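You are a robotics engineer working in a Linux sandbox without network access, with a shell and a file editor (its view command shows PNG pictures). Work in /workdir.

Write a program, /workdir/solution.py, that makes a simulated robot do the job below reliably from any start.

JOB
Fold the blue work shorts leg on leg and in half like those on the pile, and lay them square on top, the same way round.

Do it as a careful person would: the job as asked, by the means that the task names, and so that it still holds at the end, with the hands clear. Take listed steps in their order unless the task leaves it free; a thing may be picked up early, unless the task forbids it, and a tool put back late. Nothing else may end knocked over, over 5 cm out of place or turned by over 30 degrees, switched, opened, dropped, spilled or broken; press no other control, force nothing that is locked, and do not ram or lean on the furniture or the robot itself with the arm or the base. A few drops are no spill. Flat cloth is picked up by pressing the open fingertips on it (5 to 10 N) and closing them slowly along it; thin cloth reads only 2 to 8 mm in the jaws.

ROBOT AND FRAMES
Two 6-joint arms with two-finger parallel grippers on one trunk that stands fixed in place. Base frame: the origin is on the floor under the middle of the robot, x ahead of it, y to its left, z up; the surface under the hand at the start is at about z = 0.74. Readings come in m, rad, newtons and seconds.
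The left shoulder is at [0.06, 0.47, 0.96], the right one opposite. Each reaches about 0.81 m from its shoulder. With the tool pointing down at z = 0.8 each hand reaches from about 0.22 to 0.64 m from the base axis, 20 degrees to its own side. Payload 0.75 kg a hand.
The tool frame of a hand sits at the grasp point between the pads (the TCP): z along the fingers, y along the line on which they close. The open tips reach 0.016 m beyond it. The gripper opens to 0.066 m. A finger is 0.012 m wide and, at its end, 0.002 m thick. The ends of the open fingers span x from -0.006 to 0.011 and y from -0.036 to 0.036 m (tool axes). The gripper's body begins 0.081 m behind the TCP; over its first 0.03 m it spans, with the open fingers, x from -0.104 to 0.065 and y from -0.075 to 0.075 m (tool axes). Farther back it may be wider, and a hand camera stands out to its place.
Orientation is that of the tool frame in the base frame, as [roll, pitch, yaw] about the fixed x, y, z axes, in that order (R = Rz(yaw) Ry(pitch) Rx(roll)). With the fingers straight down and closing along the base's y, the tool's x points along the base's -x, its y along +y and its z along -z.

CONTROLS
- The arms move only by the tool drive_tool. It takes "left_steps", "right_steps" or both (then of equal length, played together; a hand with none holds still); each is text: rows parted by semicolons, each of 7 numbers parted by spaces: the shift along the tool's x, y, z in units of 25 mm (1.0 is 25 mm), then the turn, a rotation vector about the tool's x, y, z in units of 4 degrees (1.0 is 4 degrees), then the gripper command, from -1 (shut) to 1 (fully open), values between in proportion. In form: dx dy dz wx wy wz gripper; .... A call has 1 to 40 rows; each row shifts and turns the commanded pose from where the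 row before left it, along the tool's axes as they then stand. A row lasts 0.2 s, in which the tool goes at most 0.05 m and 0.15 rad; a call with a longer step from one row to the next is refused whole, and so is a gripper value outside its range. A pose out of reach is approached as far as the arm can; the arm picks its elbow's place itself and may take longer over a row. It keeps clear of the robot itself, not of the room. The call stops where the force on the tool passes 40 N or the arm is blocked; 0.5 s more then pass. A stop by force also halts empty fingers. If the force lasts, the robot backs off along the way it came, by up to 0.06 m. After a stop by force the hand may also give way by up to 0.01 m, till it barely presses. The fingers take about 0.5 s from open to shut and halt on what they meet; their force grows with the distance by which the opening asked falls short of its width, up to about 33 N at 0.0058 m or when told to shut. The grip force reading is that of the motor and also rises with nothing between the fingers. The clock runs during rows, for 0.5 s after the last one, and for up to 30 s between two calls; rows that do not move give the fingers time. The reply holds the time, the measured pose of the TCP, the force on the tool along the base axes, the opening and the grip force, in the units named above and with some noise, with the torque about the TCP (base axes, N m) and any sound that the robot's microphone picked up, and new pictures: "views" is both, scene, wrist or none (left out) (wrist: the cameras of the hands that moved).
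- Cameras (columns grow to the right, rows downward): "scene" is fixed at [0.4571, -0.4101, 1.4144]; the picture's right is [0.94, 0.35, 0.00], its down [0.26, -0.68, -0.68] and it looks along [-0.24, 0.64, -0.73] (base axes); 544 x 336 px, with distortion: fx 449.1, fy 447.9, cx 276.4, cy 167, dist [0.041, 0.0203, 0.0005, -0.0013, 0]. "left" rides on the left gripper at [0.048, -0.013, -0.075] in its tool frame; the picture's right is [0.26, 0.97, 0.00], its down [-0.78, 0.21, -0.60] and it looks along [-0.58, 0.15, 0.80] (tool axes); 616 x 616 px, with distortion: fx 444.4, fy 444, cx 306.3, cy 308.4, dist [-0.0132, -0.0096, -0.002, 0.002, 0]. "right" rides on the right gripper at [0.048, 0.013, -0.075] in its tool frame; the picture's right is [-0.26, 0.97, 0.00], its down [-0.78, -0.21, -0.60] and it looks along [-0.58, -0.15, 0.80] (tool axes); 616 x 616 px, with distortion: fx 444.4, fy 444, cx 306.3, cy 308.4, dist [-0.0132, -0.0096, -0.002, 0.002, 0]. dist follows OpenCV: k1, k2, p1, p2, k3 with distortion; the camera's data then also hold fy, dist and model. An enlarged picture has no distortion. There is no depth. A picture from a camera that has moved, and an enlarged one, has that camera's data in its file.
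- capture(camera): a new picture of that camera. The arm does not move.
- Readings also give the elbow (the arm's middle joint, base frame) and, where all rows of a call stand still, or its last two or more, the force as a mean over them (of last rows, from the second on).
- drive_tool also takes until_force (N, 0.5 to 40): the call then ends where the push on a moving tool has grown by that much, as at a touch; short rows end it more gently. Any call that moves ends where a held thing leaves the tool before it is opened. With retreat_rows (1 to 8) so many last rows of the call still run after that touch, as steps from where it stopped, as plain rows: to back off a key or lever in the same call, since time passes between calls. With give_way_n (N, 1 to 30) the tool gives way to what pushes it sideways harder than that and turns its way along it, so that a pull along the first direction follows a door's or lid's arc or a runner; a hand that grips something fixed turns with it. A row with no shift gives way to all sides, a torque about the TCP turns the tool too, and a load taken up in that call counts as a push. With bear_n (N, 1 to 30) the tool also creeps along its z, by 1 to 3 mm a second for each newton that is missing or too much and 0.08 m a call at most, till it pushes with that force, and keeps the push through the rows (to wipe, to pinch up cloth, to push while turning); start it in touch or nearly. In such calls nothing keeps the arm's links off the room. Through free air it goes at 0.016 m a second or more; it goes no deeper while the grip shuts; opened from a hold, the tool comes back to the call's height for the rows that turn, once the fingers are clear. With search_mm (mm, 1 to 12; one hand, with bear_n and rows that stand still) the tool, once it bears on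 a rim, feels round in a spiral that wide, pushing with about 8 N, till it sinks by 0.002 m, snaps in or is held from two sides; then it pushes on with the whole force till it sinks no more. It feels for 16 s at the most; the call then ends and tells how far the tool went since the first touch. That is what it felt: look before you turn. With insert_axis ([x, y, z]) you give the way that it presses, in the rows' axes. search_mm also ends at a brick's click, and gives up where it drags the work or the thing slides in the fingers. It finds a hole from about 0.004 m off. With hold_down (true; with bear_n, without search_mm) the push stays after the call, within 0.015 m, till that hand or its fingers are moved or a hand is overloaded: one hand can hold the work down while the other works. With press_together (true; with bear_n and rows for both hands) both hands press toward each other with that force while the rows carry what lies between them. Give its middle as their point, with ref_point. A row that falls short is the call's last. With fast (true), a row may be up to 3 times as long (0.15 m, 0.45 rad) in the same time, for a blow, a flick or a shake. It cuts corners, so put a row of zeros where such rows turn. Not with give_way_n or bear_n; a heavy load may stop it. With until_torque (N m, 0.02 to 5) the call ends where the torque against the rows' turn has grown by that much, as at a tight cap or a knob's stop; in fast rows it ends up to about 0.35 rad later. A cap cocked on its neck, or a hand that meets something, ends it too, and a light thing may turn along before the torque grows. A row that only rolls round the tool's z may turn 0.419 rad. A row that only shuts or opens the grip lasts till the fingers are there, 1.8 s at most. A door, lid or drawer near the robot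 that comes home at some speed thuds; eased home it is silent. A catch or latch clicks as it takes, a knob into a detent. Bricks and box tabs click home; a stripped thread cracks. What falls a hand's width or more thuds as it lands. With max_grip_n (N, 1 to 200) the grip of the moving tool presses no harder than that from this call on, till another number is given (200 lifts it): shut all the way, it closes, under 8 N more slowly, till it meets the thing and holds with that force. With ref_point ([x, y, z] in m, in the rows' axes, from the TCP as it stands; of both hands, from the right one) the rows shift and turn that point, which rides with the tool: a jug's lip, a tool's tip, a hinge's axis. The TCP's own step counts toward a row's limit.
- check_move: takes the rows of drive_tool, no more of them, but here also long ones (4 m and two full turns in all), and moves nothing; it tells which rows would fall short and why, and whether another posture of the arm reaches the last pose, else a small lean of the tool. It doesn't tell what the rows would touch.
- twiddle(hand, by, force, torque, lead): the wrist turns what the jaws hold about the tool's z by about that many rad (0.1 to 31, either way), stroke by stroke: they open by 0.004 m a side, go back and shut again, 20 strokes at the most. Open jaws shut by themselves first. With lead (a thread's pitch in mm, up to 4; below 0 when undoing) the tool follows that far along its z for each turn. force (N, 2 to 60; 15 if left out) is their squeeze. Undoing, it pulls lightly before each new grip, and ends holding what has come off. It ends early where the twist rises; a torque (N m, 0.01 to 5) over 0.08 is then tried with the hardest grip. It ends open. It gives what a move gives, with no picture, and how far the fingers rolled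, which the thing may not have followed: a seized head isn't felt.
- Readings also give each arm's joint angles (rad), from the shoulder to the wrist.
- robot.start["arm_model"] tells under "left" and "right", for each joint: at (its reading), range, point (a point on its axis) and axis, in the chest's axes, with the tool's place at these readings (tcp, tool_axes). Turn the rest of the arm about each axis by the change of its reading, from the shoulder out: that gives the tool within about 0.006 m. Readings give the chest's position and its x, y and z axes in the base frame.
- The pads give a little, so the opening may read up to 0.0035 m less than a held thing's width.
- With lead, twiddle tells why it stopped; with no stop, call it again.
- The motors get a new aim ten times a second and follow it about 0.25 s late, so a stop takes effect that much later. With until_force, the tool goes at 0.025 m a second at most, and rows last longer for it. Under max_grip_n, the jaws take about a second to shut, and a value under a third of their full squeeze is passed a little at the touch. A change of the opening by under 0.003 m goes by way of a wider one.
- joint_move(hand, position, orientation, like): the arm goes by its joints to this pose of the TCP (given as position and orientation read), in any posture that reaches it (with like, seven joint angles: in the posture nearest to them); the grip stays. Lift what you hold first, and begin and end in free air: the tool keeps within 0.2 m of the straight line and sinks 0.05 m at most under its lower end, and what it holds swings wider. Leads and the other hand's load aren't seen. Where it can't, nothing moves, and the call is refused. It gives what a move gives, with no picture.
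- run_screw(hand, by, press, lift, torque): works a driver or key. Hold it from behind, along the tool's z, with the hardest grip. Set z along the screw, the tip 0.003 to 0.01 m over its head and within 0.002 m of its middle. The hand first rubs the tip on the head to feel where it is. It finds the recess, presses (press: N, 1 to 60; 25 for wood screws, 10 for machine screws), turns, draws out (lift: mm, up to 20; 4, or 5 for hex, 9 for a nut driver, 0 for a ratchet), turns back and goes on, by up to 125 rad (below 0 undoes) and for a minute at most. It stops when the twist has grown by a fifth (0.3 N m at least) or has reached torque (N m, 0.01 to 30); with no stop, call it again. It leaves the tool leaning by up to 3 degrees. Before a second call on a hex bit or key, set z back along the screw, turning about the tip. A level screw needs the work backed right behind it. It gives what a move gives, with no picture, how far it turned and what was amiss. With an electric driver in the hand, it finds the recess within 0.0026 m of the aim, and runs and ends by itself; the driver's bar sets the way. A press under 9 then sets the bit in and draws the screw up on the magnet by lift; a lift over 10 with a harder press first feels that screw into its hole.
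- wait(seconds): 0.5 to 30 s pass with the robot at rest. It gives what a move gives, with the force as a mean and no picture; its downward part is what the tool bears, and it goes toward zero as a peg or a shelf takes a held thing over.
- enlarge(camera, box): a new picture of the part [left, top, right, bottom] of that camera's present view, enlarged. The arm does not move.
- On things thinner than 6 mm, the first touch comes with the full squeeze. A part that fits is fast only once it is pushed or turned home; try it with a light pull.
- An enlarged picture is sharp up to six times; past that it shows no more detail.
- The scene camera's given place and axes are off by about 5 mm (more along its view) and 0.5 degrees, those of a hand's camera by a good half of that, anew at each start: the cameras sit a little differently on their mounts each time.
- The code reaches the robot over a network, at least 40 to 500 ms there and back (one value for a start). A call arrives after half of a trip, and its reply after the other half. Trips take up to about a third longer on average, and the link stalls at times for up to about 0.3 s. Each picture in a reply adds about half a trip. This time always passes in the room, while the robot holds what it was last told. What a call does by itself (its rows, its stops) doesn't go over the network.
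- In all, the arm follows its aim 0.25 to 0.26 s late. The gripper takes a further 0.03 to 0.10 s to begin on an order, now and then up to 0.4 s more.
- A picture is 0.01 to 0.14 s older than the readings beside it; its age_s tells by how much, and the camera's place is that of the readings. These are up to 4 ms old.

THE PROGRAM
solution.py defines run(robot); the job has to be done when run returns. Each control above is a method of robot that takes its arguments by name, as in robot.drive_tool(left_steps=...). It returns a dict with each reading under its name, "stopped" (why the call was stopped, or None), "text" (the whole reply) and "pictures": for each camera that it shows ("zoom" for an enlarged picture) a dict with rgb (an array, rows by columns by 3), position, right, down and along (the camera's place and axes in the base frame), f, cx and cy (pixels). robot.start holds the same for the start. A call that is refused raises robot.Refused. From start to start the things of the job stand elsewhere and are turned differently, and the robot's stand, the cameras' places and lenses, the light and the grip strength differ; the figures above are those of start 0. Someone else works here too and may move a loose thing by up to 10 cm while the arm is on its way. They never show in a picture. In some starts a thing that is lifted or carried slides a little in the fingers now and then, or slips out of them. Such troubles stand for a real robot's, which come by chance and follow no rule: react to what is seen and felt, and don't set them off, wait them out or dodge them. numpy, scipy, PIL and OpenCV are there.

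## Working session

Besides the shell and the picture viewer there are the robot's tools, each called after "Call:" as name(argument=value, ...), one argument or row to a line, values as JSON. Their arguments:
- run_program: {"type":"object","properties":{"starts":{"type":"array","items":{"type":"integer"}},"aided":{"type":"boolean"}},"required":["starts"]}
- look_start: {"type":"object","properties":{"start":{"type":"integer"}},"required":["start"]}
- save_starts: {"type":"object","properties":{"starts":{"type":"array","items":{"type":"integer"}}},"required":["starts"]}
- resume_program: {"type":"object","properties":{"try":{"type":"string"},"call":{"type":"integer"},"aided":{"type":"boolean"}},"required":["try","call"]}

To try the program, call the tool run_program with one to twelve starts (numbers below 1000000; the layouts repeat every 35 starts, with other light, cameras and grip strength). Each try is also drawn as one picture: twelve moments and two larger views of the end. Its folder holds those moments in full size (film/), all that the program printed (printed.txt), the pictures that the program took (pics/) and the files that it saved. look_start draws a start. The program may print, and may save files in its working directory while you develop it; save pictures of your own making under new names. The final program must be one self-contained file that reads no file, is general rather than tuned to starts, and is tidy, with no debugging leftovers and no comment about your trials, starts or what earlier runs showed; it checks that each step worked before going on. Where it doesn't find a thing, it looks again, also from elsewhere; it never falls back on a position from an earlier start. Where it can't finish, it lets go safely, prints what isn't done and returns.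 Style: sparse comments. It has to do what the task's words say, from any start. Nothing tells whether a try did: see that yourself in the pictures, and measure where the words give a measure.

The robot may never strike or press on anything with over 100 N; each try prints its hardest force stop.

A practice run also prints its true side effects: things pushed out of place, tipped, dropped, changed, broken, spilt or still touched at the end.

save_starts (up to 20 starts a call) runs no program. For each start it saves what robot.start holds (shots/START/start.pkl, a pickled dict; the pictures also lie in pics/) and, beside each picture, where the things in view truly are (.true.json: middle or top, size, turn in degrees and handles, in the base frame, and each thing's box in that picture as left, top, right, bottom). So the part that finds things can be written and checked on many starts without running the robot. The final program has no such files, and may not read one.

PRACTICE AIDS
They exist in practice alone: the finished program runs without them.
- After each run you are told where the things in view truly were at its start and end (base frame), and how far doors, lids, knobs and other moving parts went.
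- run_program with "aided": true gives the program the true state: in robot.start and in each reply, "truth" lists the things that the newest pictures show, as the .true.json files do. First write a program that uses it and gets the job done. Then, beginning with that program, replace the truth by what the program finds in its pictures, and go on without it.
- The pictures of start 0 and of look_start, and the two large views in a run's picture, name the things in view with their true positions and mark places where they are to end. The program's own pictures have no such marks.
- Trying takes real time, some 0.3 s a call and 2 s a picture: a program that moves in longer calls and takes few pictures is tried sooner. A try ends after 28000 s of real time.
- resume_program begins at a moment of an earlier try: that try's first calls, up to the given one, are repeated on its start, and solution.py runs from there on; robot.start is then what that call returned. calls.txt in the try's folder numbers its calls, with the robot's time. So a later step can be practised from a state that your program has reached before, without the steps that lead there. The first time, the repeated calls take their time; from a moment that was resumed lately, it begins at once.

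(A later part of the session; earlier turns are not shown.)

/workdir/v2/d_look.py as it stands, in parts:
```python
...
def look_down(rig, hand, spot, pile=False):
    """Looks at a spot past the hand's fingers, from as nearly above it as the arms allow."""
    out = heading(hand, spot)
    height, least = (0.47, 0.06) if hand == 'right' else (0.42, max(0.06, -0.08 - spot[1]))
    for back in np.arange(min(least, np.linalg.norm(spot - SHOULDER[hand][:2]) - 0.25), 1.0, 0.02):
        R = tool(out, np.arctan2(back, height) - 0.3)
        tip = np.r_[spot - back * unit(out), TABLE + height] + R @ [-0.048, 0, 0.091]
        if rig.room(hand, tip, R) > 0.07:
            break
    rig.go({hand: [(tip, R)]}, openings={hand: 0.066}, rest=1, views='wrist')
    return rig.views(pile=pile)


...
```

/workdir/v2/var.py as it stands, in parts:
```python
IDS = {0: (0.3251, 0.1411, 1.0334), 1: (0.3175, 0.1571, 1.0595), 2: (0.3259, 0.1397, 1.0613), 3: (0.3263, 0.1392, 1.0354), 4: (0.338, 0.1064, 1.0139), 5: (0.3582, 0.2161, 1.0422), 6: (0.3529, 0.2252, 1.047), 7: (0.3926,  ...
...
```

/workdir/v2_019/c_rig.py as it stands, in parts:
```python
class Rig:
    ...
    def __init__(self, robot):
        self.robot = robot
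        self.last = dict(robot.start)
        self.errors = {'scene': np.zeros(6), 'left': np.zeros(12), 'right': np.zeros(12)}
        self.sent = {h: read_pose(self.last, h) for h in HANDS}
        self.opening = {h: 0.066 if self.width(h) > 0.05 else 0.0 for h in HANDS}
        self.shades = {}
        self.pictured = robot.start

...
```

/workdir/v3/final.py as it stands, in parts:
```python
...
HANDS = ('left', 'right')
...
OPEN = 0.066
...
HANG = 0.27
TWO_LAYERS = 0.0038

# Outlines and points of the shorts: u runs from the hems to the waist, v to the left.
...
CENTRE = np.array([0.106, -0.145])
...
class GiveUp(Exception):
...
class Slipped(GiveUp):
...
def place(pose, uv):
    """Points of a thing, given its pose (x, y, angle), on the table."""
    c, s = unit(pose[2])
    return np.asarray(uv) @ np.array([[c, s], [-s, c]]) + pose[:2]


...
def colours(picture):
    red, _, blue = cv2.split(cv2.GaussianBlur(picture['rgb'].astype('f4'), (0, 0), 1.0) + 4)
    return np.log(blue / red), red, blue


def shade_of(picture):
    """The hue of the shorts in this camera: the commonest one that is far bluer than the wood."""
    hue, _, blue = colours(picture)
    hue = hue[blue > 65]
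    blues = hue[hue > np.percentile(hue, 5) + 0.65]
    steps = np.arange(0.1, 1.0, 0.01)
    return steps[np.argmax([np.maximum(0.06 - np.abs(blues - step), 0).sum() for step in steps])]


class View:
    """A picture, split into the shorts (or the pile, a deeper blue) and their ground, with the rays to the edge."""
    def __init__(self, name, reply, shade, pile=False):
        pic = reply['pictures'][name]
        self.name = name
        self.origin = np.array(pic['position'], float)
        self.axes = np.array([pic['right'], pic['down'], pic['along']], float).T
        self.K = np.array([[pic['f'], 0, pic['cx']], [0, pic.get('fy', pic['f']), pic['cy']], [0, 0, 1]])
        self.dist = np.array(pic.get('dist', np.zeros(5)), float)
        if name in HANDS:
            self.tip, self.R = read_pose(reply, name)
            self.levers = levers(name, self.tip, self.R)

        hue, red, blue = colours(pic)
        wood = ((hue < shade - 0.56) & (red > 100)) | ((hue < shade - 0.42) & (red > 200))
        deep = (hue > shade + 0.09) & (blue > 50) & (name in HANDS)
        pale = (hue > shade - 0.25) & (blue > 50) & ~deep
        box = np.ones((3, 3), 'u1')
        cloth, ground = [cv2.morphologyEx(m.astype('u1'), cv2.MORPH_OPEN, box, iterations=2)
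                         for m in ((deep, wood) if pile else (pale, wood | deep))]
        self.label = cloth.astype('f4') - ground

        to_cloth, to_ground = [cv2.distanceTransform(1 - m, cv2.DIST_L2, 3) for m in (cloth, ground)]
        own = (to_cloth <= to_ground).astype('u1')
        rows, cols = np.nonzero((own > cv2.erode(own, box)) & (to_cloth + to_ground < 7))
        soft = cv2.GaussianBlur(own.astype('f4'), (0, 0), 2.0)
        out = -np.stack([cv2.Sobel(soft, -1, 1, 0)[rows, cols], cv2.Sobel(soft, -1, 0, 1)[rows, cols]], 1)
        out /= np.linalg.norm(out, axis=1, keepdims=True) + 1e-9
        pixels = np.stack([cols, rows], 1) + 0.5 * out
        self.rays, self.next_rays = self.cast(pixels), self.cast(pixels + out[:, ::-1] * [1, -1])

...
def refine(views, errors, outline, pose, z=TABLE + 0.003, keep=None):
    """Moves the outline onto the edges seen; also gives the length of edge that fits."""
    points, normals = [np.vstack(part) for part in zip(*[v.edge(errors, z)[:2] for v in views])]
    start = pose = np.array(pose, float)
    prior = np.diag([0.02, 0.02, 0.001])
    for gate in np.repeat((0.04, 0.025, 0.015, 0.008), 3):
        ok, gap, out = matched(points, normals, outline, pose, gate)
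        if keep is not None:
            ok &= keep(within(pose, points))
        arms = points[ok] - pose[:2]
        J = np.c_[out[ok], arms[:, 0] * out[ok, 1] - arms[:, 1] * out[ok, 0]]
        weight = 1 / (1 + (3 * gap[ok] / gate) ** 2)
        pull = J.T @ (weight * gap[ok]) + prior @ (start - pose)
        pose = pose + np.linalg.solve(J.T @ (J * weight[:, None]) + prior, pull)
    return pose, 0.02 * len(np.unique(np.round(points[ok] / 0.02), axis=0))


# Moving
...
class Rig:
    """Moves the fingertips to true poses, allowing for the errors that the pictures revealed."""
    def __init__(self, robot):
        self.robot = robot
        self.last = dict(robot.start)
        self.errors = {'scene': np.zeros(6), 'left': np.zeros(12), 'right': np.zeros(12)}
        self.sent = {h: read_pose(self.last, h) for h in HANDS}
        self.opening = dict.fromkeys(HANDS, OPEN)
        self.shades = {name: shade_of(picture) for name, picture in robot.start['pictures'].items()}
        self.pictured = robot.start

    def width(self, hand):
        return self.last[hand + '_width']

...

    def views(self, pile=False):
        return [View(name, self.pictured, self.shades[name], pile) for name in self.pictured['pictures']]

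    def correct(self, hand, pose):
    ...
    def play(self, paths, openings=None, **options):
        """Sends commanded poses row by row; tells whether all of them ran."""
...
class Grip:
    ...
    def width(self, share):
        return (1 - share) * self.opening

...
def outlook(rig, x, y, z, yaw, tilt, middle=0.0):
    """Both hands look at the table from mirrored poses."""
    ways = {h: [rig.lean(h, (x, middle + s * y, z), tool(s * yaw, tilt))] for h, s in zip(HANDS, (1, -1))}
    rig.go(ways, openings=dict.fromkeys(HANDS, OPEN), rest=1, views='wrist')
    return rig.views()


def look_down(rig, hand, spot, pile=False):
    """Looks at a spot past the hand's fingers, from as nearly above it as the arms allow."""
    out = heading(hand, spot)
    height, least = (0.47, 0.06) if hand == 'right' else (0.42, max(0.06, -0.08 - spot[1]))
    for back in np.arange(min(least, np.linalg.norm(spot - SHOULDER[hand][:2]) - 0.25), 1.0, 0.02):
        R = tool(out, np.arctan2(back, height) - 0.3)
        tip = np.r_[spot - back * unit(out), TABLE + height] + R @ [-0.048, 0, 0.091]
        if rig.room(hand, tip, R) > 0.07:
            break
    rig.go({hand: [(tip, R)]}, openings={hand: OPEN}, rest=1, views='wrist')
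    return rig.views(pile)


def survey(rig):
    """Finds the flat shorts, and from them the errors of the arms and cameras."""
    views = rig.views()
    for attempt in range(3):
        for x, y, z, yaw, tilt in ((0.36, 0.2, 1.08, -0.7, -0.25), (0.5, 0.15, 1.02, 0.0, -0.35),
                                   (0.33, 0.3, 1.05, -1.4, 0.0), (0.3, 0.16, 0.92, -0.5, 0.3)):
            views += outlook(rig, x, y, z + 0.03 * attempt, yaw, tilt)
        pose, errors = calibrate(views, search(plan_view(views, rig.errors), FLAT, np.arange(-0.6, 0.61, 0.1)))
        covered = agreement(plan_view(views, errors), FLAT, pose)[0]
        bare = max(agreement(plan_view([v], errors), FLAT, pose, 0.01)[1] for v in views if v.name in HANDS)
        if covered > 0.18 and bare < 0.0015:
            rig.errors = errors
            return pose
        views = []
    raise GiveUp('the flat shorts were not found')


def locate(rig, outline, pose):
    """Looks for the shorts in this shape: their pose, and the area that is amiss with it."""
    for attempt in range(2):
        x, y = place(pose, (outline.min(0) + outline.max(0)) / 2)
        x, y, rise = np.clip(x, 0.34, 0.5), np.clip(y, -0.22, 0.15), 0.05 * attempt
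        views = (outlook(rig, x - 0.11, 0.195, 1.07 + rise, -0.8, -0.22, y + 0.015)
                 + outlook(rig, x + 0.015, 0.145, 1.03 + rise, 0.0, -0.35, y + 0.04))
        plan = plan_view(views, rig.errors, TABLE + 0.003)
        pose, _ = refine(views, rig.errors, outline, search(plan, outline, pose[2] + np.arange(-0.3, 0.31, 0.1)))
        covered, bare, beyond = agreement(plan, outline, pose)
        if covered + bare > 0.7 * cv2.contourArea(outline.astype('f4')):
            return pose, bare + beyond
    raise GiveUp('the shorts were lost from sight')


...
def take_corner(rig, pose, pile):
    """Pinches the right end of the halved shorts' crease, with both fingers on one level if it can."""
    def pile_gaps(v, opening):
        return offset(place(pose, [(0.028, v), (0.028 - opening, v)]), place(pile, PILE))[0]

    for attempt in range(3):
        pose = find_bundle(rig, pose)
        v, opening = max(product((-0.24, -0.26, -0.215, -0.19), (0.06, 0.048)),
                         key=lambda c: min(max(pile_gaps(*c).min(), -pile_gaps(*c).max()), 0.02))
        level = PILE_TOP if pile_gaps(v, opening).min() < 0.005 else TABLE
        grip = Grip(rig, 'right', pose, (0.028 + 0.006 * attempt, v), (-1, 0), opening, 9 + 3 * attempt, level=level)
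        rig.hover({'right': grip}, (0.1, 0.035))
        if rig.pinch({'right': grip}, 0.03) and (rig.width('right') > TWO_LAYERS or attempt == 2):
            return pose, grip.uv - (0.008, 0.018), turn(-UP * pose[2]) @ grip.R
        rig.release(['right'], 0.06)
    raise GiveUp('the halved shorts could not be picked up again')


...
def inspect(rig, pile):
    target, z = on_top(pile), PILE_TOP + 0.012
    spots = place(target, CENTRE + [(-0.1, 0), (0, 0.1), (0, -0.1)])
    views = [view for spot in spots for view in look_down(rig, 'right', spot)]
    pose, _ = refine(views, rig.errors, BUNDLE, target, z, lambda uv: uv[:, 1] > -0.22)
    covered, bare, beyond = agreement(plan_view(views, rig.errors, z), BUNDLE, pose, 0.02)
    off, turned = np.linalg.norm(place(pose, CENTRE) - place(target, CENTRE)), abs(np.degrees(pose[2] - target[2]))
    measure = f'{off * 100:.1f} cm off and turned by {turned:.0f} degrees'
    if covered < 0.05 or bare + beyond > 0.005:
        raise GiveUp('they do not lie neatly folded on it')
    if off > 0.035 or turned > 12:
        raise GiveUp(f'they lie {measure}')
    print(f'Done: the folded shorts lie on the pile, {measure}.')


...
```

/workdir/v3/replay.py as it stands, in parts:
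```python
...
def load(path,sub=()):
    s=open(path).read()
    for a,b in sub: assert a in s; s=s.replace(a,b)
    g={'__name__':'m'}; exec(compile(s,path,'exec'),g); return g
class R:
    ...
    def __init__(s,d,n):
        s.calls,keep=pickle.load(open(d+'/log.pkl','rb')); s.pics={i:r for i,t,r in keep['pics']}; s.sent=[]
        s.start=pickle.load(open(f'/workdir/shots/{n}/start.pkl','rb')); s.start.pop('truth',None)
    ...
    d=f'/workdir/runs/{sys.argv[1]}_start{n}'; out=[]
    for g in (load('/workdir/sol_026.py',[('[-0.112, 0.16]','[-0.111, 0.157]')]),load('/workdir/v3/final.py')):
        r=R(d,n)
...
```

```bash
cd /workdir; python3 - <<'E'
s=open('v3/final.py').read()
def rep(a,b):
    global s
    assert s.count(a)==1,a; s=s.replace(a,b)
rep('''def shade_of(picture):
    """The hue of the shorts in this camera: the commonest one that is far bluer than the wood."""
    hue, _, blue = colours(picture)
    hue = hue[blue > 65]
''','''def shade_of(pictures):
    """The hue of the shorts in one camera: the commonest one that is far bluer than the wood."""
    hue = np.concatenate([hue[blue > 65][::5] for hue, _, blue in map(colours, pictures)])
''')
rep('''        self.shades = {name: shade_of(picture) for name, picture in robot.start['pictures'].items()}
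''','''        self.shades = {}
''')
rep('''    def views(self, pile=False):
        return [View(name, self.pictured, self.shades[name], pile) for name in self.pictured['pictures']]
''','''    def learn_shades(self, replies):
        for name in self.errors:
            self.shades[name] = shade_of([r['pictures'][name] for r in replies if name in r['pictures']])

    def views(self, *replies, pile=False):
        """The views in these replies, or else in the newest one with pictures."""
        return [View(name, r, self.shades[name], pile) for r in replies or [self.pictured] for name in r['pictures']]
''')
rep('''openings=dict.fromkeys(HANDS, OPEN), rest=1, views='wrist')
    return rig.views()
''','''openings=dict.fromkeys(HANDS, OPEN), rest=1, views='wrist')
    return rig.pictured
''')
rep("    return rig.views(pile)\n","    return rig.views(pile=pile)\n")
rep('''    views = rig.views()
    for attempt in range(3):
        for x, y, z, yaw, tilt in ((0.36, 0.2, 1.08, -0.7, -0.25), (0.5, 0.15, 1.02, 0.0, -0.35),
                                   (0.33, 0.3, 1.05, -1.4, 0.0), (0.3, 0.16, 0.92, -0.5, 0.3)):
            views += outlook(rig, x, y, z + 0.03 * attempt, yaw, tilt)
''','''    replies = [rig.pictured]
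    for attempt in range(3):
        for x, y, z, yaw, tilt in ((0.36, 0.2, 1.08, -0.7, -0.25), (0.5, 0.15, 1.02, 0.0, -0.35),
                                   (0.33, 0.3, 1.05, -1.4, 0.0), (0.3, 0.16, 0.92, -0.5, 0.3)):
            replies.append(outlook(rig, x, y, z + 0.03 * attempt, yaw, tilt))
        rig.learn_shades(replies)
        views = rig.views(*(replies[-4:] if attempt else replies))
''')
rep("            return pose\n        views = []\n","            return pose\n")
rep('''        views = (outlook(rig, x - 0.11, 0.195, 1.07 + rise, -0.8, -0.22, y + 0.015)
                 + outlook(rig, x + 0.015, 0.145, 1.03 + rise, 0.0, -0.35, y + 0.04))
''','''        views = rig.views(outlook(rig, x - 0.11, 0.195, 1.07 + rise, -0.8, -0.22, y + 0.015),
                          outlook(rig, x + 0.015, 0.145, 1.03 + rise, 0.0, -0.35, y + 0.04))
''')
open('v3/final.py','w').write(s)

import pickle,glob,numpy as np,cv2
g={}; exec(s,g)
for d in sorted(glob.glob('runs/02[456]_*')):
    calls,keep=pickle.load(open(d+'/log.pkl','rb')); out=[]
    for name in ('left','right'):
        pics=[{'rgb':cv2.imdecode(r['pictures'][name]['rgb'],1)} for i,t,r in keep['pics'][:4]]
        sh=g['shade_of'](pics)
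        h=np.concatenate([h[b>65] for h,_,b in map(g['colours'],pics)]); b=h[h>np.percentile(h,5)+0.65]
        own=(abs(h-sh)<0.06).mean(); other=max((np.abs(b[::9]-x)<0.06).sum()*9 for x in np.arange(0.1,1.0,0.02) if abs(x-sh)>0.14)/len(h)
        out+=[name,round(float(keep['shades'][name]),2),round(float(sh),2),round(float(own),2),round(float(other),3),round(float(sh-np.percentile(h,5)),2)]
    print(d,*out)
E
```

```text
runs/024_start18 left 0.52 0.52 0.37 0.007 1.0 right 0.46 0.46 0.52 0.006 1.01
runs/024_start19 left 0.59 0.59 0.48 0.009 0.96 right 0.45 0.45 0.41 0.018 0.98
runs/024_start22 left 0.6 0.6 0.45 0.007 1.0 right 0.56 0.56 0.47 0.012 0.98
runs/024_start23 left 0.51 0.5 0.45 0.007 0.98 right 0.45 0.45 0.49 0.014 0.97
runs/024_start25 left 0.49 0.49 0.46 0.007 1.0 right 0.58 0.58 0.48 0.012 1.0
runs/024_start28 left 0.47 0.48 0.45 0.007 1.0 right 0.47 0.46 0.47 0.02 0.98
runs/024_start29 left 0.54 0.54 0.45 0.007 1.01 right 0.5 0.5 0.48 0.013 1.0
runs/024_start30 left 0.44 0.44 0.51 0.008 0.99 right 0.51 0.51 0.43 0.056 0.97
runs/024_start32 left 0.37 0.36 0.46 0.009 0.95 right 0.46 0.46 0.46 0.022 0.96
runs/024_start33 left 0.57 0.57 0.44 0.008 1.02 right 0.42 0.42 0.48 0.044 1.0
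runs/025_start0 left 0.44 0.44 0.45 0.008 1.0 right 0.52 0.52 0.48 0.02 0.99
runs/025_start1 left 0.46 0.46 0.48 0.007 1.01 right 0.49 0.49 0.48 0.024 1.0
runs/025_start18 left 0.52 0.52 0.38 0.007 1.0 right 0.46 0.46 0.52 0.005 1.01
runs/025_start23 left 0.51 0.5 0.45 0.007 0.98 right 0.45 0.45 0.49 0.014 0.97
runs/025_start30 left 0.44 0.44 0.51 0.008 0.99 right 0.51 0.51 0.43 0.057 0.97
runs/025_start32 left 0.37 0.36 0.46 0.01 0.95 right 0.46 0.46 0.46 0.021 0.96
runs/025_start33 left 0.57 0.57 0.44 0.008 1.02 right 0.42 0.42 0.48 0.045 1.0
runs/025_start34 left 0.58 0.58 0.39 0.01 1.0 right 0.65 0.66 0.51 0.016 1.02
runs/026_start739 left 0.53 0.53 0.4 0.012 0.95 right 0.61 0.61 0.45 0.028 0.96
runs/026_start741 left 0.3 0.3 0.51 0.009 1.0 right 0.45 0.45 0.35 0.07 1.0
runs/026_start742 left 0.54 0.54 0.51 0.01 1.0 right 0.51 0.51 0.43 0.083 0.99
runs/026_start744 left 0.53 0.53 0.51 0.008 0.97 right 0.48 0.47 0.36 0.086 0.97
runs/026_start745 left 0.46 0.46 0.44 0.008 1.0 right 0.42 0.42 0.47 0.02 0.97
runs/026_start746 left 0.48 0.48 0.36 0.011 1.0 right 0.47 0.47 0.51 0.015 0.98
runs/026_start753 left 0.48 0.47 0.37 0.01 0.97 right 0.4 0.4 0.5 0.012 0.97
runs/026_start754 left 0.49 0.49 0.5 0.007 0.98 right 0.51 0.51 0.42 0.016 0.98
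runs/026_start755 left 0.49 0.49 0.51 0.011 0.99 right 0.49 0.5 0.35 0.059 1.0
runs/026_start756 left 0.44 0.44 0.46 0.007 1.0 right 0.42 0.41 0.46 0.013 0.99
runs/026_start757 left 0.52 0.52 0.45 0.007 0.98 right 0.5 0.5 0.48 0.011 0.99
runs/026_start758 left 0.61 0.61 0.45 0.01 0.99 right 0.62 0.62 0.48 0.008 0.99
```

```bash
cd /workdir; grep -h "LAY AT" runs/0{18,19,20,24,25,26}*/log.txt | sed 's/.*pile//' | tr -d '[]' | python3 -c "
import sys,numpy as np
a=np.array([l.split() for l in sys.stdin],float); print(len(a),a.min(0),a.max(0))"
grep -h "SURVEY" runs/0{18,19,20,24,25,26}*/log.txt | sed 's/SURVEY//' | tr -d '[]' | python3 -c "
import sys,numpy as np
a=np.array([l.split()[:5] for l in sys.stdin],float); print(len(a),a.min(0),a.max(0))"
time python3 - <<'E'
import numpy as np
g={}; exec(open('/workdir/v3/final.py').read(),g)
rng=np.random.default_rng(1); bad=0; costs=[]
for i in range(120):
    pile=np.array([rng.uniform(.32,.52),rng.uniform(-.70,-.41),rng.uniform(-.45,.4)]); lim=rng.uniform(.41,.48)+.38
    try:
        s=g['lay_site'](pile,lim); c,p,a=g['tow_path'](s,g['ENDS'][1],g['on_top'](pile),lim); costs.append((c,np.degrees(a[-1]-pile[2]),*pile,*s))
    except g['GiveUp'] as e: print(pile,lim,e)
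np.set_printoptions(precision=2,suppress=True,linewidth=150); costs=np.array(costs); print(costs[np.argsort(-costs[:,0])][:8]); print(np.abs(costs[:,1]).max())
E
python3 v3/replay.py 026 745; cp v3/final.py solution.py
```

```text
66 [ 0.335 -0.672 -0.391] [ 0.492 -0.441  0.298]
66 [ 0.414   -0.112   -0.01     0.24445  0.     ] [0.477    0.095    0.044    0.254025 0.      ]
[[10.56  3.93  0.48 -0.42 -0.32  0.43  0.08  0.1 ]
 [ 9.2   3.78  0.51 -0.52 -0.35  0.37 -0.1   0.7 ]
 [ 9.03  4.83  0.52 -0.63 -0.23  0.37 -0.12  0.7 ]
 [ 8.88  2.41  0.5  -0.51 -0.31  0.37 -0.06  0.6 ]
 [ 8.01  1.64  0.43 -0.43 -0.45  0.43  0.06  0.2 ]
 [ 7.71  0.87  0.49 -0.64 -0.36  0.37 -0.12  0.7 ]
 [ 7.48  0.61  0.48 -0.63 -0.39  0.37 -0.12  0.7 ]
 [ 7.41  1.01  0.49 -0.68 -0.37  0.37 -0.12  0.7 ]]
4.82988383766841
Done: the shorts lie on the pile, 2.2 cm off and turned 2 degrees.
Done: the folded shorts lie on the pile, 2.2 cm off and turned by 2 degrees.
745 [50, 50] 0
real	1m31.804s
user	1m30.239s
sys	0m1.646s
```

Call:
run_program(
  starts=[759,760,761,762,763,764,765,766,767,768,769,770],
)

```text
start 759: the program ran to its end; ended at 130 s after 48 calls; force stops 0; side effects: none; picture: runs/028_start759/film.png
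truly, at the start (base frame, m): blue work shorts middle [0.418, 0.09, 0.743]
truly, at the end (base frame, m): blue work shorts middle [0.43, -0.433, 0.783]; folded work shorts middle [0.441, -0.443, 0.764], turned -107.0 degrees; folded work shorts middle [0.432, -0.428, 0.748], turned -110.0 degrees
Done: the folded shorts lie on the pile, 1.6 cm off and turned by 1 degrees.

start 760: the program ran to its end; ended at 133 s after 48 calls; force stops 0; side effects: none; picture: runs/028_start760/film.png
truly, at the start (base frame, m): blue work shorts middle [0.418, -0.01, 0.743]
truly, at the end (base frame, m): blue work shorts middle [0.333, -0.556, 0.783]; folded work shorts middle [0.351, -0.566, 0.764], turned -93.0 degrees; folded work shorts middle [0.33, -0.564, 0.748], turned -95.0 degrees
Done: the folded shorts lie on the pile, 2.3 cm off and turned by 0 degrees.

start 761: the program ran to its end; ended at 148 s after 48 calls; force stops 0; side effects: none; picture: runs/028_start761/film.png
truly, at the start (base frame, m): blue work shorts middle [0.418, -0.11, 0.743]; folded work shorts middle [0.384, -0.674, 0.764], turned -112.0 degrees; folded work shorts middle [0.379, -0.656, 0.748], turned -114.0 degrees
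truly, at the end (base frame, m): blue work shorts middle [0.382, -0.667, 0.783]; folded work shorts middle [0.384, -0.674, 0.764], turned -112.0 degrees; folded work shorts middle [0.379, -0.656, 0.748], turned -114.0 degrees
Done: the folded shorts lie on the pile, 0.2 cm off and turned by 0 degrees.

start 762: the program ran to its end; ended at 124 s after 50 calls; force stops 0; side effects: none; picture: runs/028_start762/film.png
truly, at the start (base frame, m): blue work shorts middle [0.468, -0.11, 0.743]; folded work shorts middle [0.405, -0.664, 0.764], turned -88.0 degrees; folded work shorts middle [0.386, -0.666, 0.748], turned -91.0 degrees
truly, at the end (base frame, m): blue work shorts middle [0.407, -0.656, 0.783]; folded work shorts middle [0.405, -0.664, 0.764], turned -88.0 degrees; folded work shorts middle [0.386, -0.666, 0.748], turned -91.0 degrees
Done: the folded shorts lie on the pile, 0.5 cm off and turned by 1 degrees.

start 763: the program ran to its end; ended at 127 s after 50 calls; force stops 0; side effects: none; picture: runs/028_start763/film.png
truly, at the start (base frame, m): blue work shorts middle [0.418, -0.01, 0.743]
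truly, at the end (base frame, m): blue work shorts middle [0.441, -0.556, 0.782]; folded work shorts middle [0.451, -0.57, 0.764], turned -90.0 degrees; folded work shorts middle [0.431, -0.572, 0.748], turned -93.0 degrees
Done: the folded shorts lie on the pile, 1.1 cm off and turned by 3 degrees.

start 764: the program ran to its end; ended at 139 s after 50 calls; force stops 0; side effects: none; picture: runs/028_start764/film.png
truly, at the start (base frame, m): blue work shorts middle [0.418, -0.01, 0.743]
truly, at the end (base frame, m): blue work shorts middle [0.428, -0.565, 0.783]; folded work shorts middle [0.44, -0.573, 0.764], turned -96.0 degrees; folded work shorts middle [0.422, -0.565, 0.748], turned -99.0 degrees
Done: the folded shorts lie on the pile, 0.9 cm off and turned by 3 degrees.

start 765: the program ran to its end; ended at 145 s after 50 calls; force stops 0; side effects: none; picture: runs/028_start765/film.png
truly, at the start (base frame, m): blue work shorts middle [0.468, 0.04, 0.743]; folded work shorts middle [0.469, -0.505, 0.764], turned -74.0 degrees; folded work shorts middle [0.449, -0.501, 0.748], turned -77.0 degrees
truly, at the end (base frame, m): blue work shorts middle [0.455, -0.487, 0.783]; folded work shorts middle [0.469, -0.505, 0.764], turned -74.0 degrees; folded work shorts middle [0.449, -0.501, 0.748], turned -77.0 degrees
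Done: the folded shorts lie on the pile, 1.5 cm off and turned by 6 degrees.

start 766: the program ran to its end; ended at 116 s after 48 calls; force stops 0; side effects: none; picture: runs/028_start766/film.png
truly, at the start (base frame, m): blue work shorts middle [0.468, 0.04, 0.743]; folded work shorts middle [0.493, -0.474, 0.764], turned -95.0 degrees; folded work shorts middle [0.473, -0.468, 0.748], turned -97.0 degrees
truly, at the end (base frame, m): blue work shorts middle [0.49, -0.468, 0.783]; folded work shorts middle [0.493, -0.474, 0.764], turned -95.0 degrees; folded work shorts middle [0.473, -0.468, 0.748], turned -97.0 degrees
Done: the folded shorts lie on the pile, 1.0 cm off and turned by 5 degrees.

start 767: the program ran to its end; ended at 139 s after 48 calls; force stops 0; side effects: none; picture: runs/028_start767/film.png
truly, at the start (base frame, m): blue work shorts middle [0.418, -0.01, 0.743]
truly, at the end (base frame, m): blue work shorts middle [0.424, -0.526, 0.783]; folded work shorts middle [0.433, -0.54, 0.764], turned -99.0 degrees; folded work shorts middle [0.417, -0.53, 0.748], turned -101.0 degrees
Done: the folded shorts lie on the pile, 0.6 cm off and turned by 4 degrees.

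start 768: the program ran to its end; ended at 145 s after 50 calls; force stops 0; side effects: none; picture: runs/028_start768/film.png
truly, at the start (base frame, m): blue work shorts middle [0.418, -0.01, 0.743]
truly, at the end (base frame, m): blue work shorts middle [0.428, -0.498, 0.783]; folded work shorts middle [0.428, -0.506, 0.764], turned -89.0 degrees; folded work shorts middle [0.409, -0.51, 0.748], turned -92.0 degrees
Done: the folded shorts lie on the pile, 0.5 cm off and turned by 1 degrees.

start 769: the program ran to its end; ended at 148 s after 48 calls; force stops 0; side effects: none; picture: runs/028_start769/film.png
truly, at the start (base frame, m): blue work shorts middle [0.418, -0.06, 0.743]; folded work shorts middle [0.376, -0.577, 0.764], turned -96.0 degrees
truly, at the end (base frame, m): blue work shorts middle [0.36, -0.568, 0.783]; folded work shorts middle [0.376, -0.577, 0.764], turned -96.0 degrees; folded work shorts middle [0.357, -0.57, 0.748], turned -99.0 degrees
Done: the folded shorts lie on the pile, 2.4 cm off and turned by 1 degrees.

start 770: the program ran to its end; ended at 130 s after 50 calls; force stops 0; side effects: none; picture: runs/028_start770/film.png
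truly, at the start (base frame, m): blue work shorts middle [0.418, -0.01, 0.743]; folded work shorts middle [0.453, -0.537, 0.764], turned -107.0 degrees; folded work shorts middle [0.444, -0.522, 0.748], turned -109.0 degrees
truly, at the end (base frame, m): blue work shorts middle [0.449, -0.53, 0.782]; folded work shorts middle [0.453, -0.537, 0.764], turned -107.0 degrees; folded work shorts middle [0.444, -0.522, 0.748], turned -109.0 degrees
Done: the folded shorts lie on the pile, 0.3 cm off and turned by 2 degrees.
```

```bash
cd /workdir; ls runs/028_start759 runs/028_start759/pics | head -70; cat runs/028_start759/printed.txt; f=$(ls runs/028_start759/pics/*right.json | tail -1); cat $f; tail -3 runs/028_start759/calls.txt | cut -c1-300
```

```text
runs/028_start759:
calls.txt
film
film.png
pics
printed.txt
solution.py

runs/028_start759/pics:
000_left.json
000_left.png
000_right.json
000_right.png
000_scene.json
000_scene.png
001_left.json
001_left.png
001_right.json
001_right.png
002_left.json
002_left.png
002_right.json
002_right.png
003_left.json
003_left.png
003_right.json
003_right.png
005_left.json
005_left.png
005_right.json
005_right.png
006_left.json
006_left.png
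006_right.json
006_right.png
017_right.json
017_right.png
027_left.json
027_left.png
027_right.json
027_right.png
035_left.json
035_left.png
035_right.json
035_right.png
037_left.json
037_left.png
037_right.json
037_right.png
038_right.json
038_right.png
040_left.json
040_left.png
040_right.json
040_right.png
054_left.json
054_left.png
055_left.json
055_left.png
063_right.json
063_right.png
065_right.json
065_right.png
066_right.json
066_right.png
Done: the folded shorts lie on the pile, 1.6 cm off and turned by 1 degrees.
{"position": [0.3506, -0.5122, 1.2044], "right": [0.3259, 0.9453, 0.014], "down": [0.8577, -0.3019, 0.4163], "along": [0.3978, -0.1237, -0.9091], "f": 444.4, "cx": 306.3, "cy": 308.4, "fy": 444.0, "dist": [-0.0132, -0.0096, -0.002, 0.002, 0], "model": "radial", "age_s": 0.021}46 126.1 s drive_tool
47 127.7 s drive_tool
48 129.7 s drive_tool
```

```bash
cd /workdir; cat > v3/ends.py <<'E'
import sys,glob,cv2,numpy as np
tiles=[]
for d in sorted(glob.glob(f'/workdir/runs/{sys.argv[1]}_start*')):
    im=cv2.resize(cv2.imread(sorted(glob.glob(d+'/pics/*right.png'))[-3]),(380,380),interpolation=cv2.INTER_AREA)
    cv2.putText(im,d.split('start')[1],(5,22),0,0.7,(0,0,255),2); tiles.append(im)
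tiles+=[np.zeros_like(tiles[0])]*(-len(tiles)%4)
cv2.imwrite('/workdir/pics/m.png',np.vstack([np.hstack(tiles[i:i+4]) for i in range(0,len(tiles),4)]))
E
python3 v3/ends.py 028
```

```text
(no output)
```

View /workdir/pics/m.png

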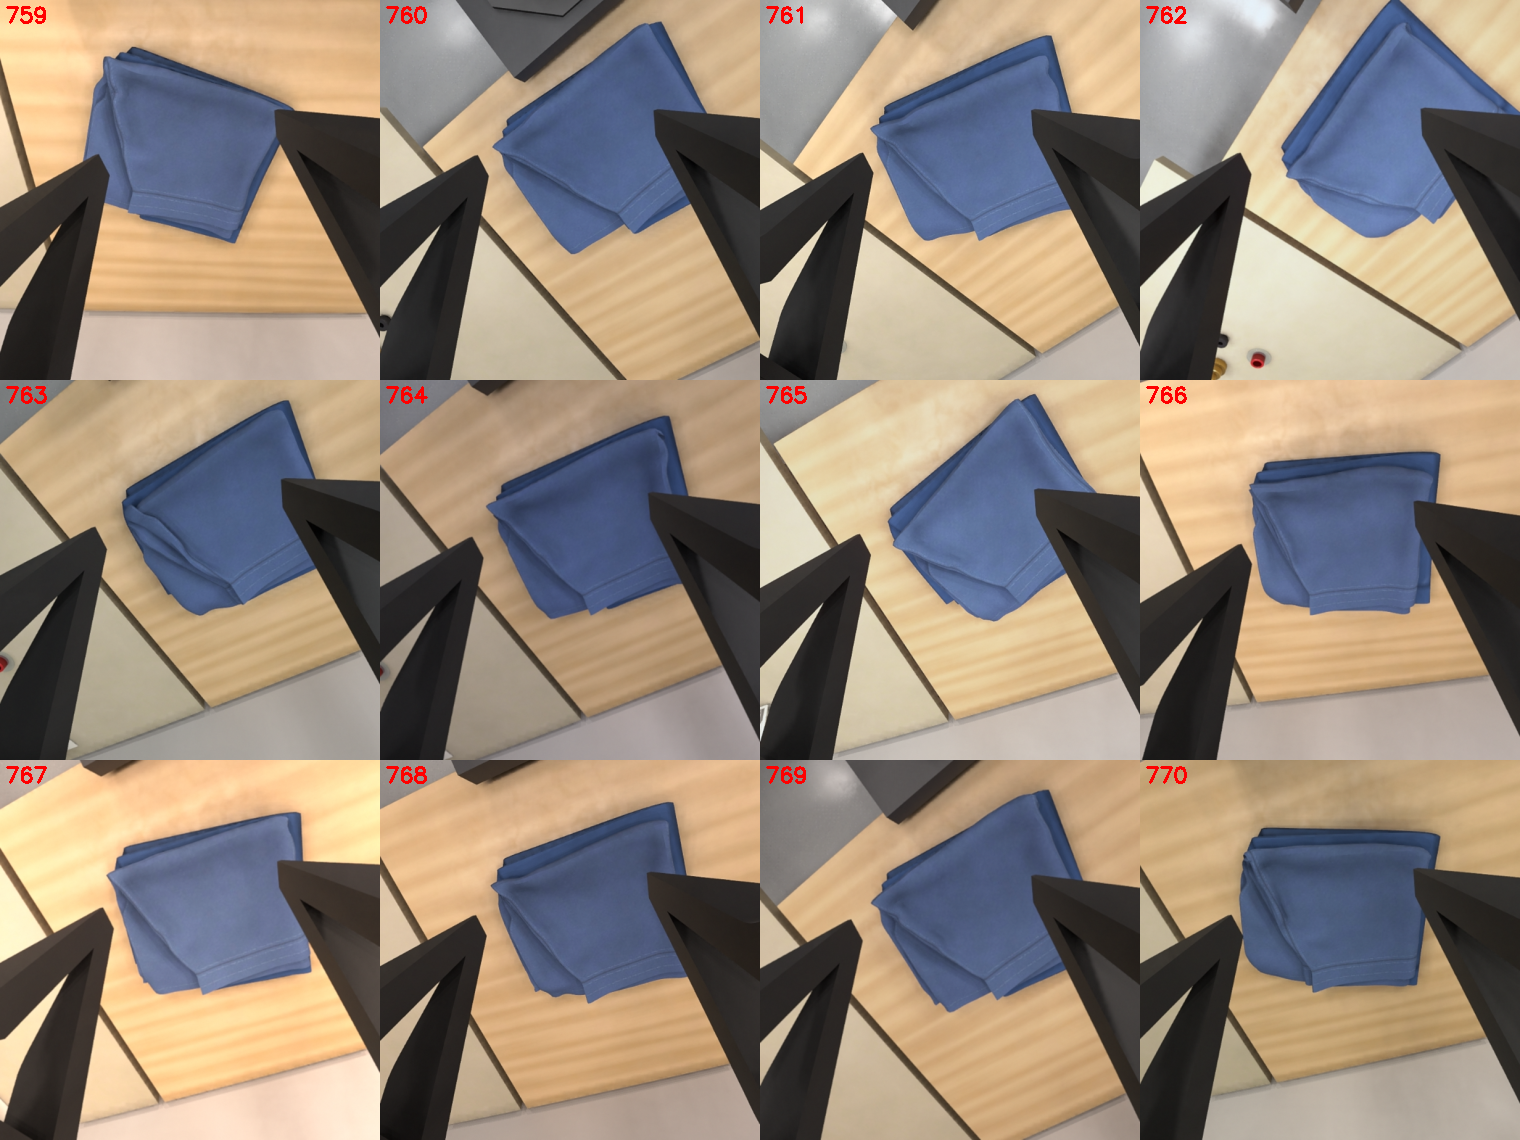

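```bash
cd /workdir; head -1 v2/var.py > v3/hooks.py; cat >> v3/hooks.py <<'E'
TESTS = {1: 'moved', 12: 'moved', 23: 'shift', 18: 'drop', 5: 'giveup', 10: 'moved'}
_run, _go, _pinch, _moved, _site = run, Rig.go, Rig.pinch, pile_moved, lay_site
def run(robot):
    import sys
    p = np.array(robot.start['left_position']); n = min(IDS, key=lambda i: np.linalg.norm(p - IDS[i]))
    t = [TESTS.get(n)]; print(n, t)
    def go(self, ways, step=0.045, openings=None, rest=0, holding=(), **o):
        who = sys._getframe(1).f_code.co_name
        if holding and (t[0], who) in (('shift', 'shift'), ('drop', 'tow')):
            _go(self, {h: w[:1] if who == 'shift' else w[:3] for h, w in ways.items()}, step); t[0] = None
            self.play({'right': [self.sent['right']] * 3}, {'right': [0.02] * 3}); print('forced'); raise Slipped('forced')
        return _go(self, ways, step, openings, rest, holding, **o)
    def pinch(self, grips, lift):
        r = _pinch(self, grips, lift); print(sys._getframe(1).f_code.co_name, r, {h: self.width(h) for h in grips}); return r
    def moved(rig, pile):
        if t[0] == 'giveup': raise GiveUp('forced')
        return _moved(rig, pile) or t[0] == 'moved'
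    Rig.go, Rig.pinch = go, pinch; globals()['pile_moved'] = moved
    _run(robot)
E
cat v3/final.py v3/hooks.py > solution.py; python3 -c "import ast;ast.parse(open('/workdir/solution.py').read())"
```

```text
(no output)
```

Call:
run_program(
  starts=[1,12,10,23,18,5],
  aided=true,
)

```text
start 1: the program ran to its end; ended at 169 s after 61 calls; force stops 0; side effects: none; picture: runs/029_start1/film.png
truly, at the start (base frame, m): blue work shorts middle [0.418, -0.01, 0.743]; folded work shorts middle [0.427, -0.535, 0.764], turned -100.0 degrees; folded work shorts middle [0.412, -0.525, 0.748], turned -103.0 degrees
truly, at the end (base frame, m): blue work shorts middle [0.424, -0.53, 0.782]; folded work shorts middle [0.427, -0.535, 0.764], turned -100.0 degrees; folded work shorts middle [0.412, -0.525, 0.748], turned -103.0 degrees
1 ['moved']
shift True {'right': 0.0029, 'left': 0.0021}
take_hem True {'right': 0.0017}
lift_by_middle True {'left': 0.0079, 'right': 0.0046}
take_corner True {'right': 0.0048}
Done: the folded shorts lie on the pile, 0.4 cm off and turned by 4 degrees.

start 12: the program ran to its end; ended at 167 s after 67 calls; force stops 0; side effects: none; picture: runs/029_start12/film.png
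truly, at the start (base frame, m): blue work shorts middle [0.468, 0.04, 0.743]
truly, at the end (base frame, m): blue work shorts middle [0.455, -0.481, 0.782]; folded work shorts middle [0.447, -0.525, 0.764], turned -88.0 degrees; folded work shorts middle [0.428, -0.527, 0.748], turned -91.0 degrees
12 ['moved']
shift True {'right': 0.0023, 'left': 0.0022}
take_hem True {'right': 0.0029}
lift_by_middle True {'left': 0.0066, 'right': 0.0071}
take_corner True {'right': 0.0036}
take_corner True {'right': 0.0092}
Done: the folded shorts lie on the pile, 2.5 cm off and turned by 12 degrees.

start 10: the program ran to its end; ended at 183 s after 68 calls; force stops 0; side effects: none; picture: runs/029_start10/film.png
truly, at the start (base frame, m): blue work shorts middle [0.418, -0.01, 0.743]
truly, at the end (base frame, m): blue work shorts middle [0.402, -0.558, 0.782]; folded work shorts middle [0.419, -0.563, 0.764], turned -78.0 degrees; folded work shorts middle [0.402, -0.56, 0.748], turned -80.0 degrees
10 ['moved']
shift False {'right': 0.0031, 'left': 0.0002}
shift True {'right': 0.0039, 'left': 0.0021}
take_hem True {'right': 0.0019}
lift_by_middle True {'left': 0.0079, 'right': 0.008}
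take_corner True {'right': 0.0069}
Done: the folded shorts lie on the pile, 2.3 cm off and turned by 12 degrees.

start 23: the program ran to its end; ended at 153 s after 61 calls; force stops 0; side effects: none; picture: runs/029_start23/film.png
truly, at the start (base frame, m): blue work shorts middle [0.418, -0.01, 0.743]
truly, at the end (base frame, m): blue work shorts middle [0.375, -0.578, 0.783]; folded work shorts middle [0.379, -0.58, 0.764], turned -98.0 degrees; folded work shorts middle [0.362, -0.571, 0.748], turned -101.0 degrees
23 ['shift']
shift True {'right': 0.0035, 'left': 0.0021}
forced
shift True {'right': 0.0021, 'left': 0.0022}
take_hem True {'right': 0.0018}
lift_by_middle True {'left': 0.0082, 'right': 0.0077}
Done: the folded shorts lie on the pile, 1.4 cm off and turned by 3 degrees.

start 18: the program ran to its end; ended at 201 s after 74 calls; force stops 0; side effects: none; picture: runs/029_start18/film.png
truly, at the start (base frame, m): blue work shorts middle [0.418, -0.06, 0.743]
truly, at the end (base frame, m): blue work shorts middle [0.489, -0.607, 0.782]; folded work shorts middle [0.46, -0.628, 0.764], turned -103.0 degrees; folded work shorts middle [0.446, -0.616, 0.748], turned -106.0 degrees
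18 ['drop']
shift True {'right': 0.0031, 'left': 0.0028}
take_hem True {'right': 0.0018}
lift_by_middle True {'left': 0.0066, 'right': 0.0084}
forced
take_corner True {'right': 0.0037}
take_corner True {'right': 0.0021}
take_corner True {'right': 0.0022}
Done: the folded shorts lie on the pile, 2.4 cm off and turned by 7 degrees.

start 5: the program ran to its end; ended at 114 s after 44 calls; force stops 0; side effects: none; picture: runs/029_start5/film.png
truly, at the start (base frame, m): blue work shorts middle [0.468, 0.09, 0.743]; folded work shorts middle [0.387, -0.465, 0.764], turned -92.0 degrees; folded work shorts middle [0.367, -0.464, 0.748], turned -94.0 degrees
truly, at the end (base frame, m): blue work shorts middle [0.533, -0.116, 0.75]; folded work shorts middle [0.387, -0.465, 0.764], turned -92.0 degrees; folded work shorts middle [0.367, -0.464, 0.748], turned -94.0 degrees
5 ['giveup']
shift True {'right': 0.0022, 'left': 0.002}
take_hem True {'right': 0.0024}
lift_by_middle True {'left': 0.0079, 'right': 0.0073}
Not done: laying them square on the pile (forced).
```

```bash
cd /workdir; cp v3/final.py solution.py; cmp solution.py runs/028_start759/solution.py && echo restored; python3 v3/ends.py 029
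```

```text
restored
```

View /workdir/pics/m.png

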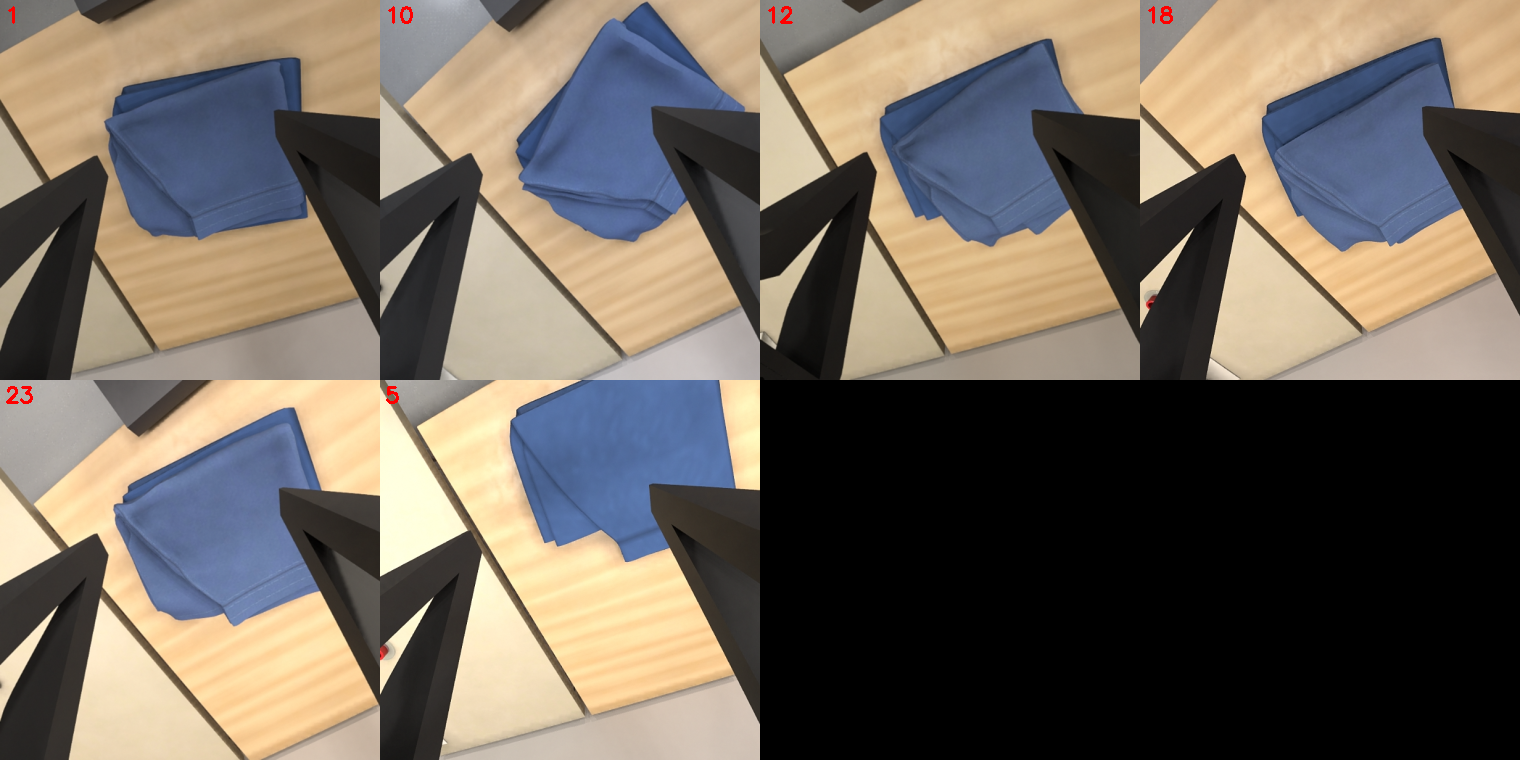

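```bash
cd /workdir; cp v3/final.py sol_028.py; python3 - <<'E'
s=open('v3/final.py').read()
def rep(a,b):
    global s
    assert s.count(a)==1,a; s=s.replace(a,b)
rep("TWO_LAYERS = 0.0038\n","ONE_LAYER, TWO_LAYERS = 0.003, 0.0038\n")
rep("(rig.width('right') > TWO_LAYERS or attempt == 2)","(rig.width('right') > ONE_LAYER or attempt == 2)")
rep("(0.028 + 0.006 * attempt, v), (-1, 0), opening, 9 + 3 * attempt, level=level)","(0.028, v), (-1, 0), opening, 11 + 3 * attempt, level=level)")
rep("grip.uv - (0.008, 0.018)","grip.uv - 0.008")
rep("if off > 0.035 or turned > 12:","if off > 0.03 or turned > 10:")
open('v3/final.py','w').write(s)
h=open('v3/hooks.py').read()
import re
h=re.sub(r"TESTS = .*","TESTS = {1: 'moved', 12: 'moved', 10: 'moved', 20: 'moved', 18: 'drop', 33: 'drop', 27: 'drop', 4: 'drop'}",h)
h=h.replace("    _run(robot)\n","""    _fb = find_bundle
    def fb(rig, near):
        r = _fb(rig, near); t = [x for x in rig.pictured.get('truth', []) if 'blue' in x['name']]
        print('bundle', np.round(near, 3), np.round(r, 3), 'centre', np.round(place(r, CENTRE), 3), t and t[0].get('middle')); return r
    globals()['find_bundle'] = fb
    _run(robot)
""")
open('v3/hooks.py','w').write(h)
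E
cat v3/final.py v3/hooks.py > solution.py; python3 -c "import ast;ast.parse(open('/workdir/solution.py').read())"; python3 -c "
import json;print(json.load(open('/workdir/shots/0/pics/000_scene.true.json'))['things'][0])"
```

```text
{'name': 'blue work shorts', 'centre': [0.418, -0.01, 0.743], 'corners': [[0.18, -0.327, 0.746], [0.659, -0.205, 0.75], [0.66, 0.189, 0.746], [0.18, 0.307, 0.746]], 'top_z': 0.757, 'box': [151, 119, 508, 340]}
```

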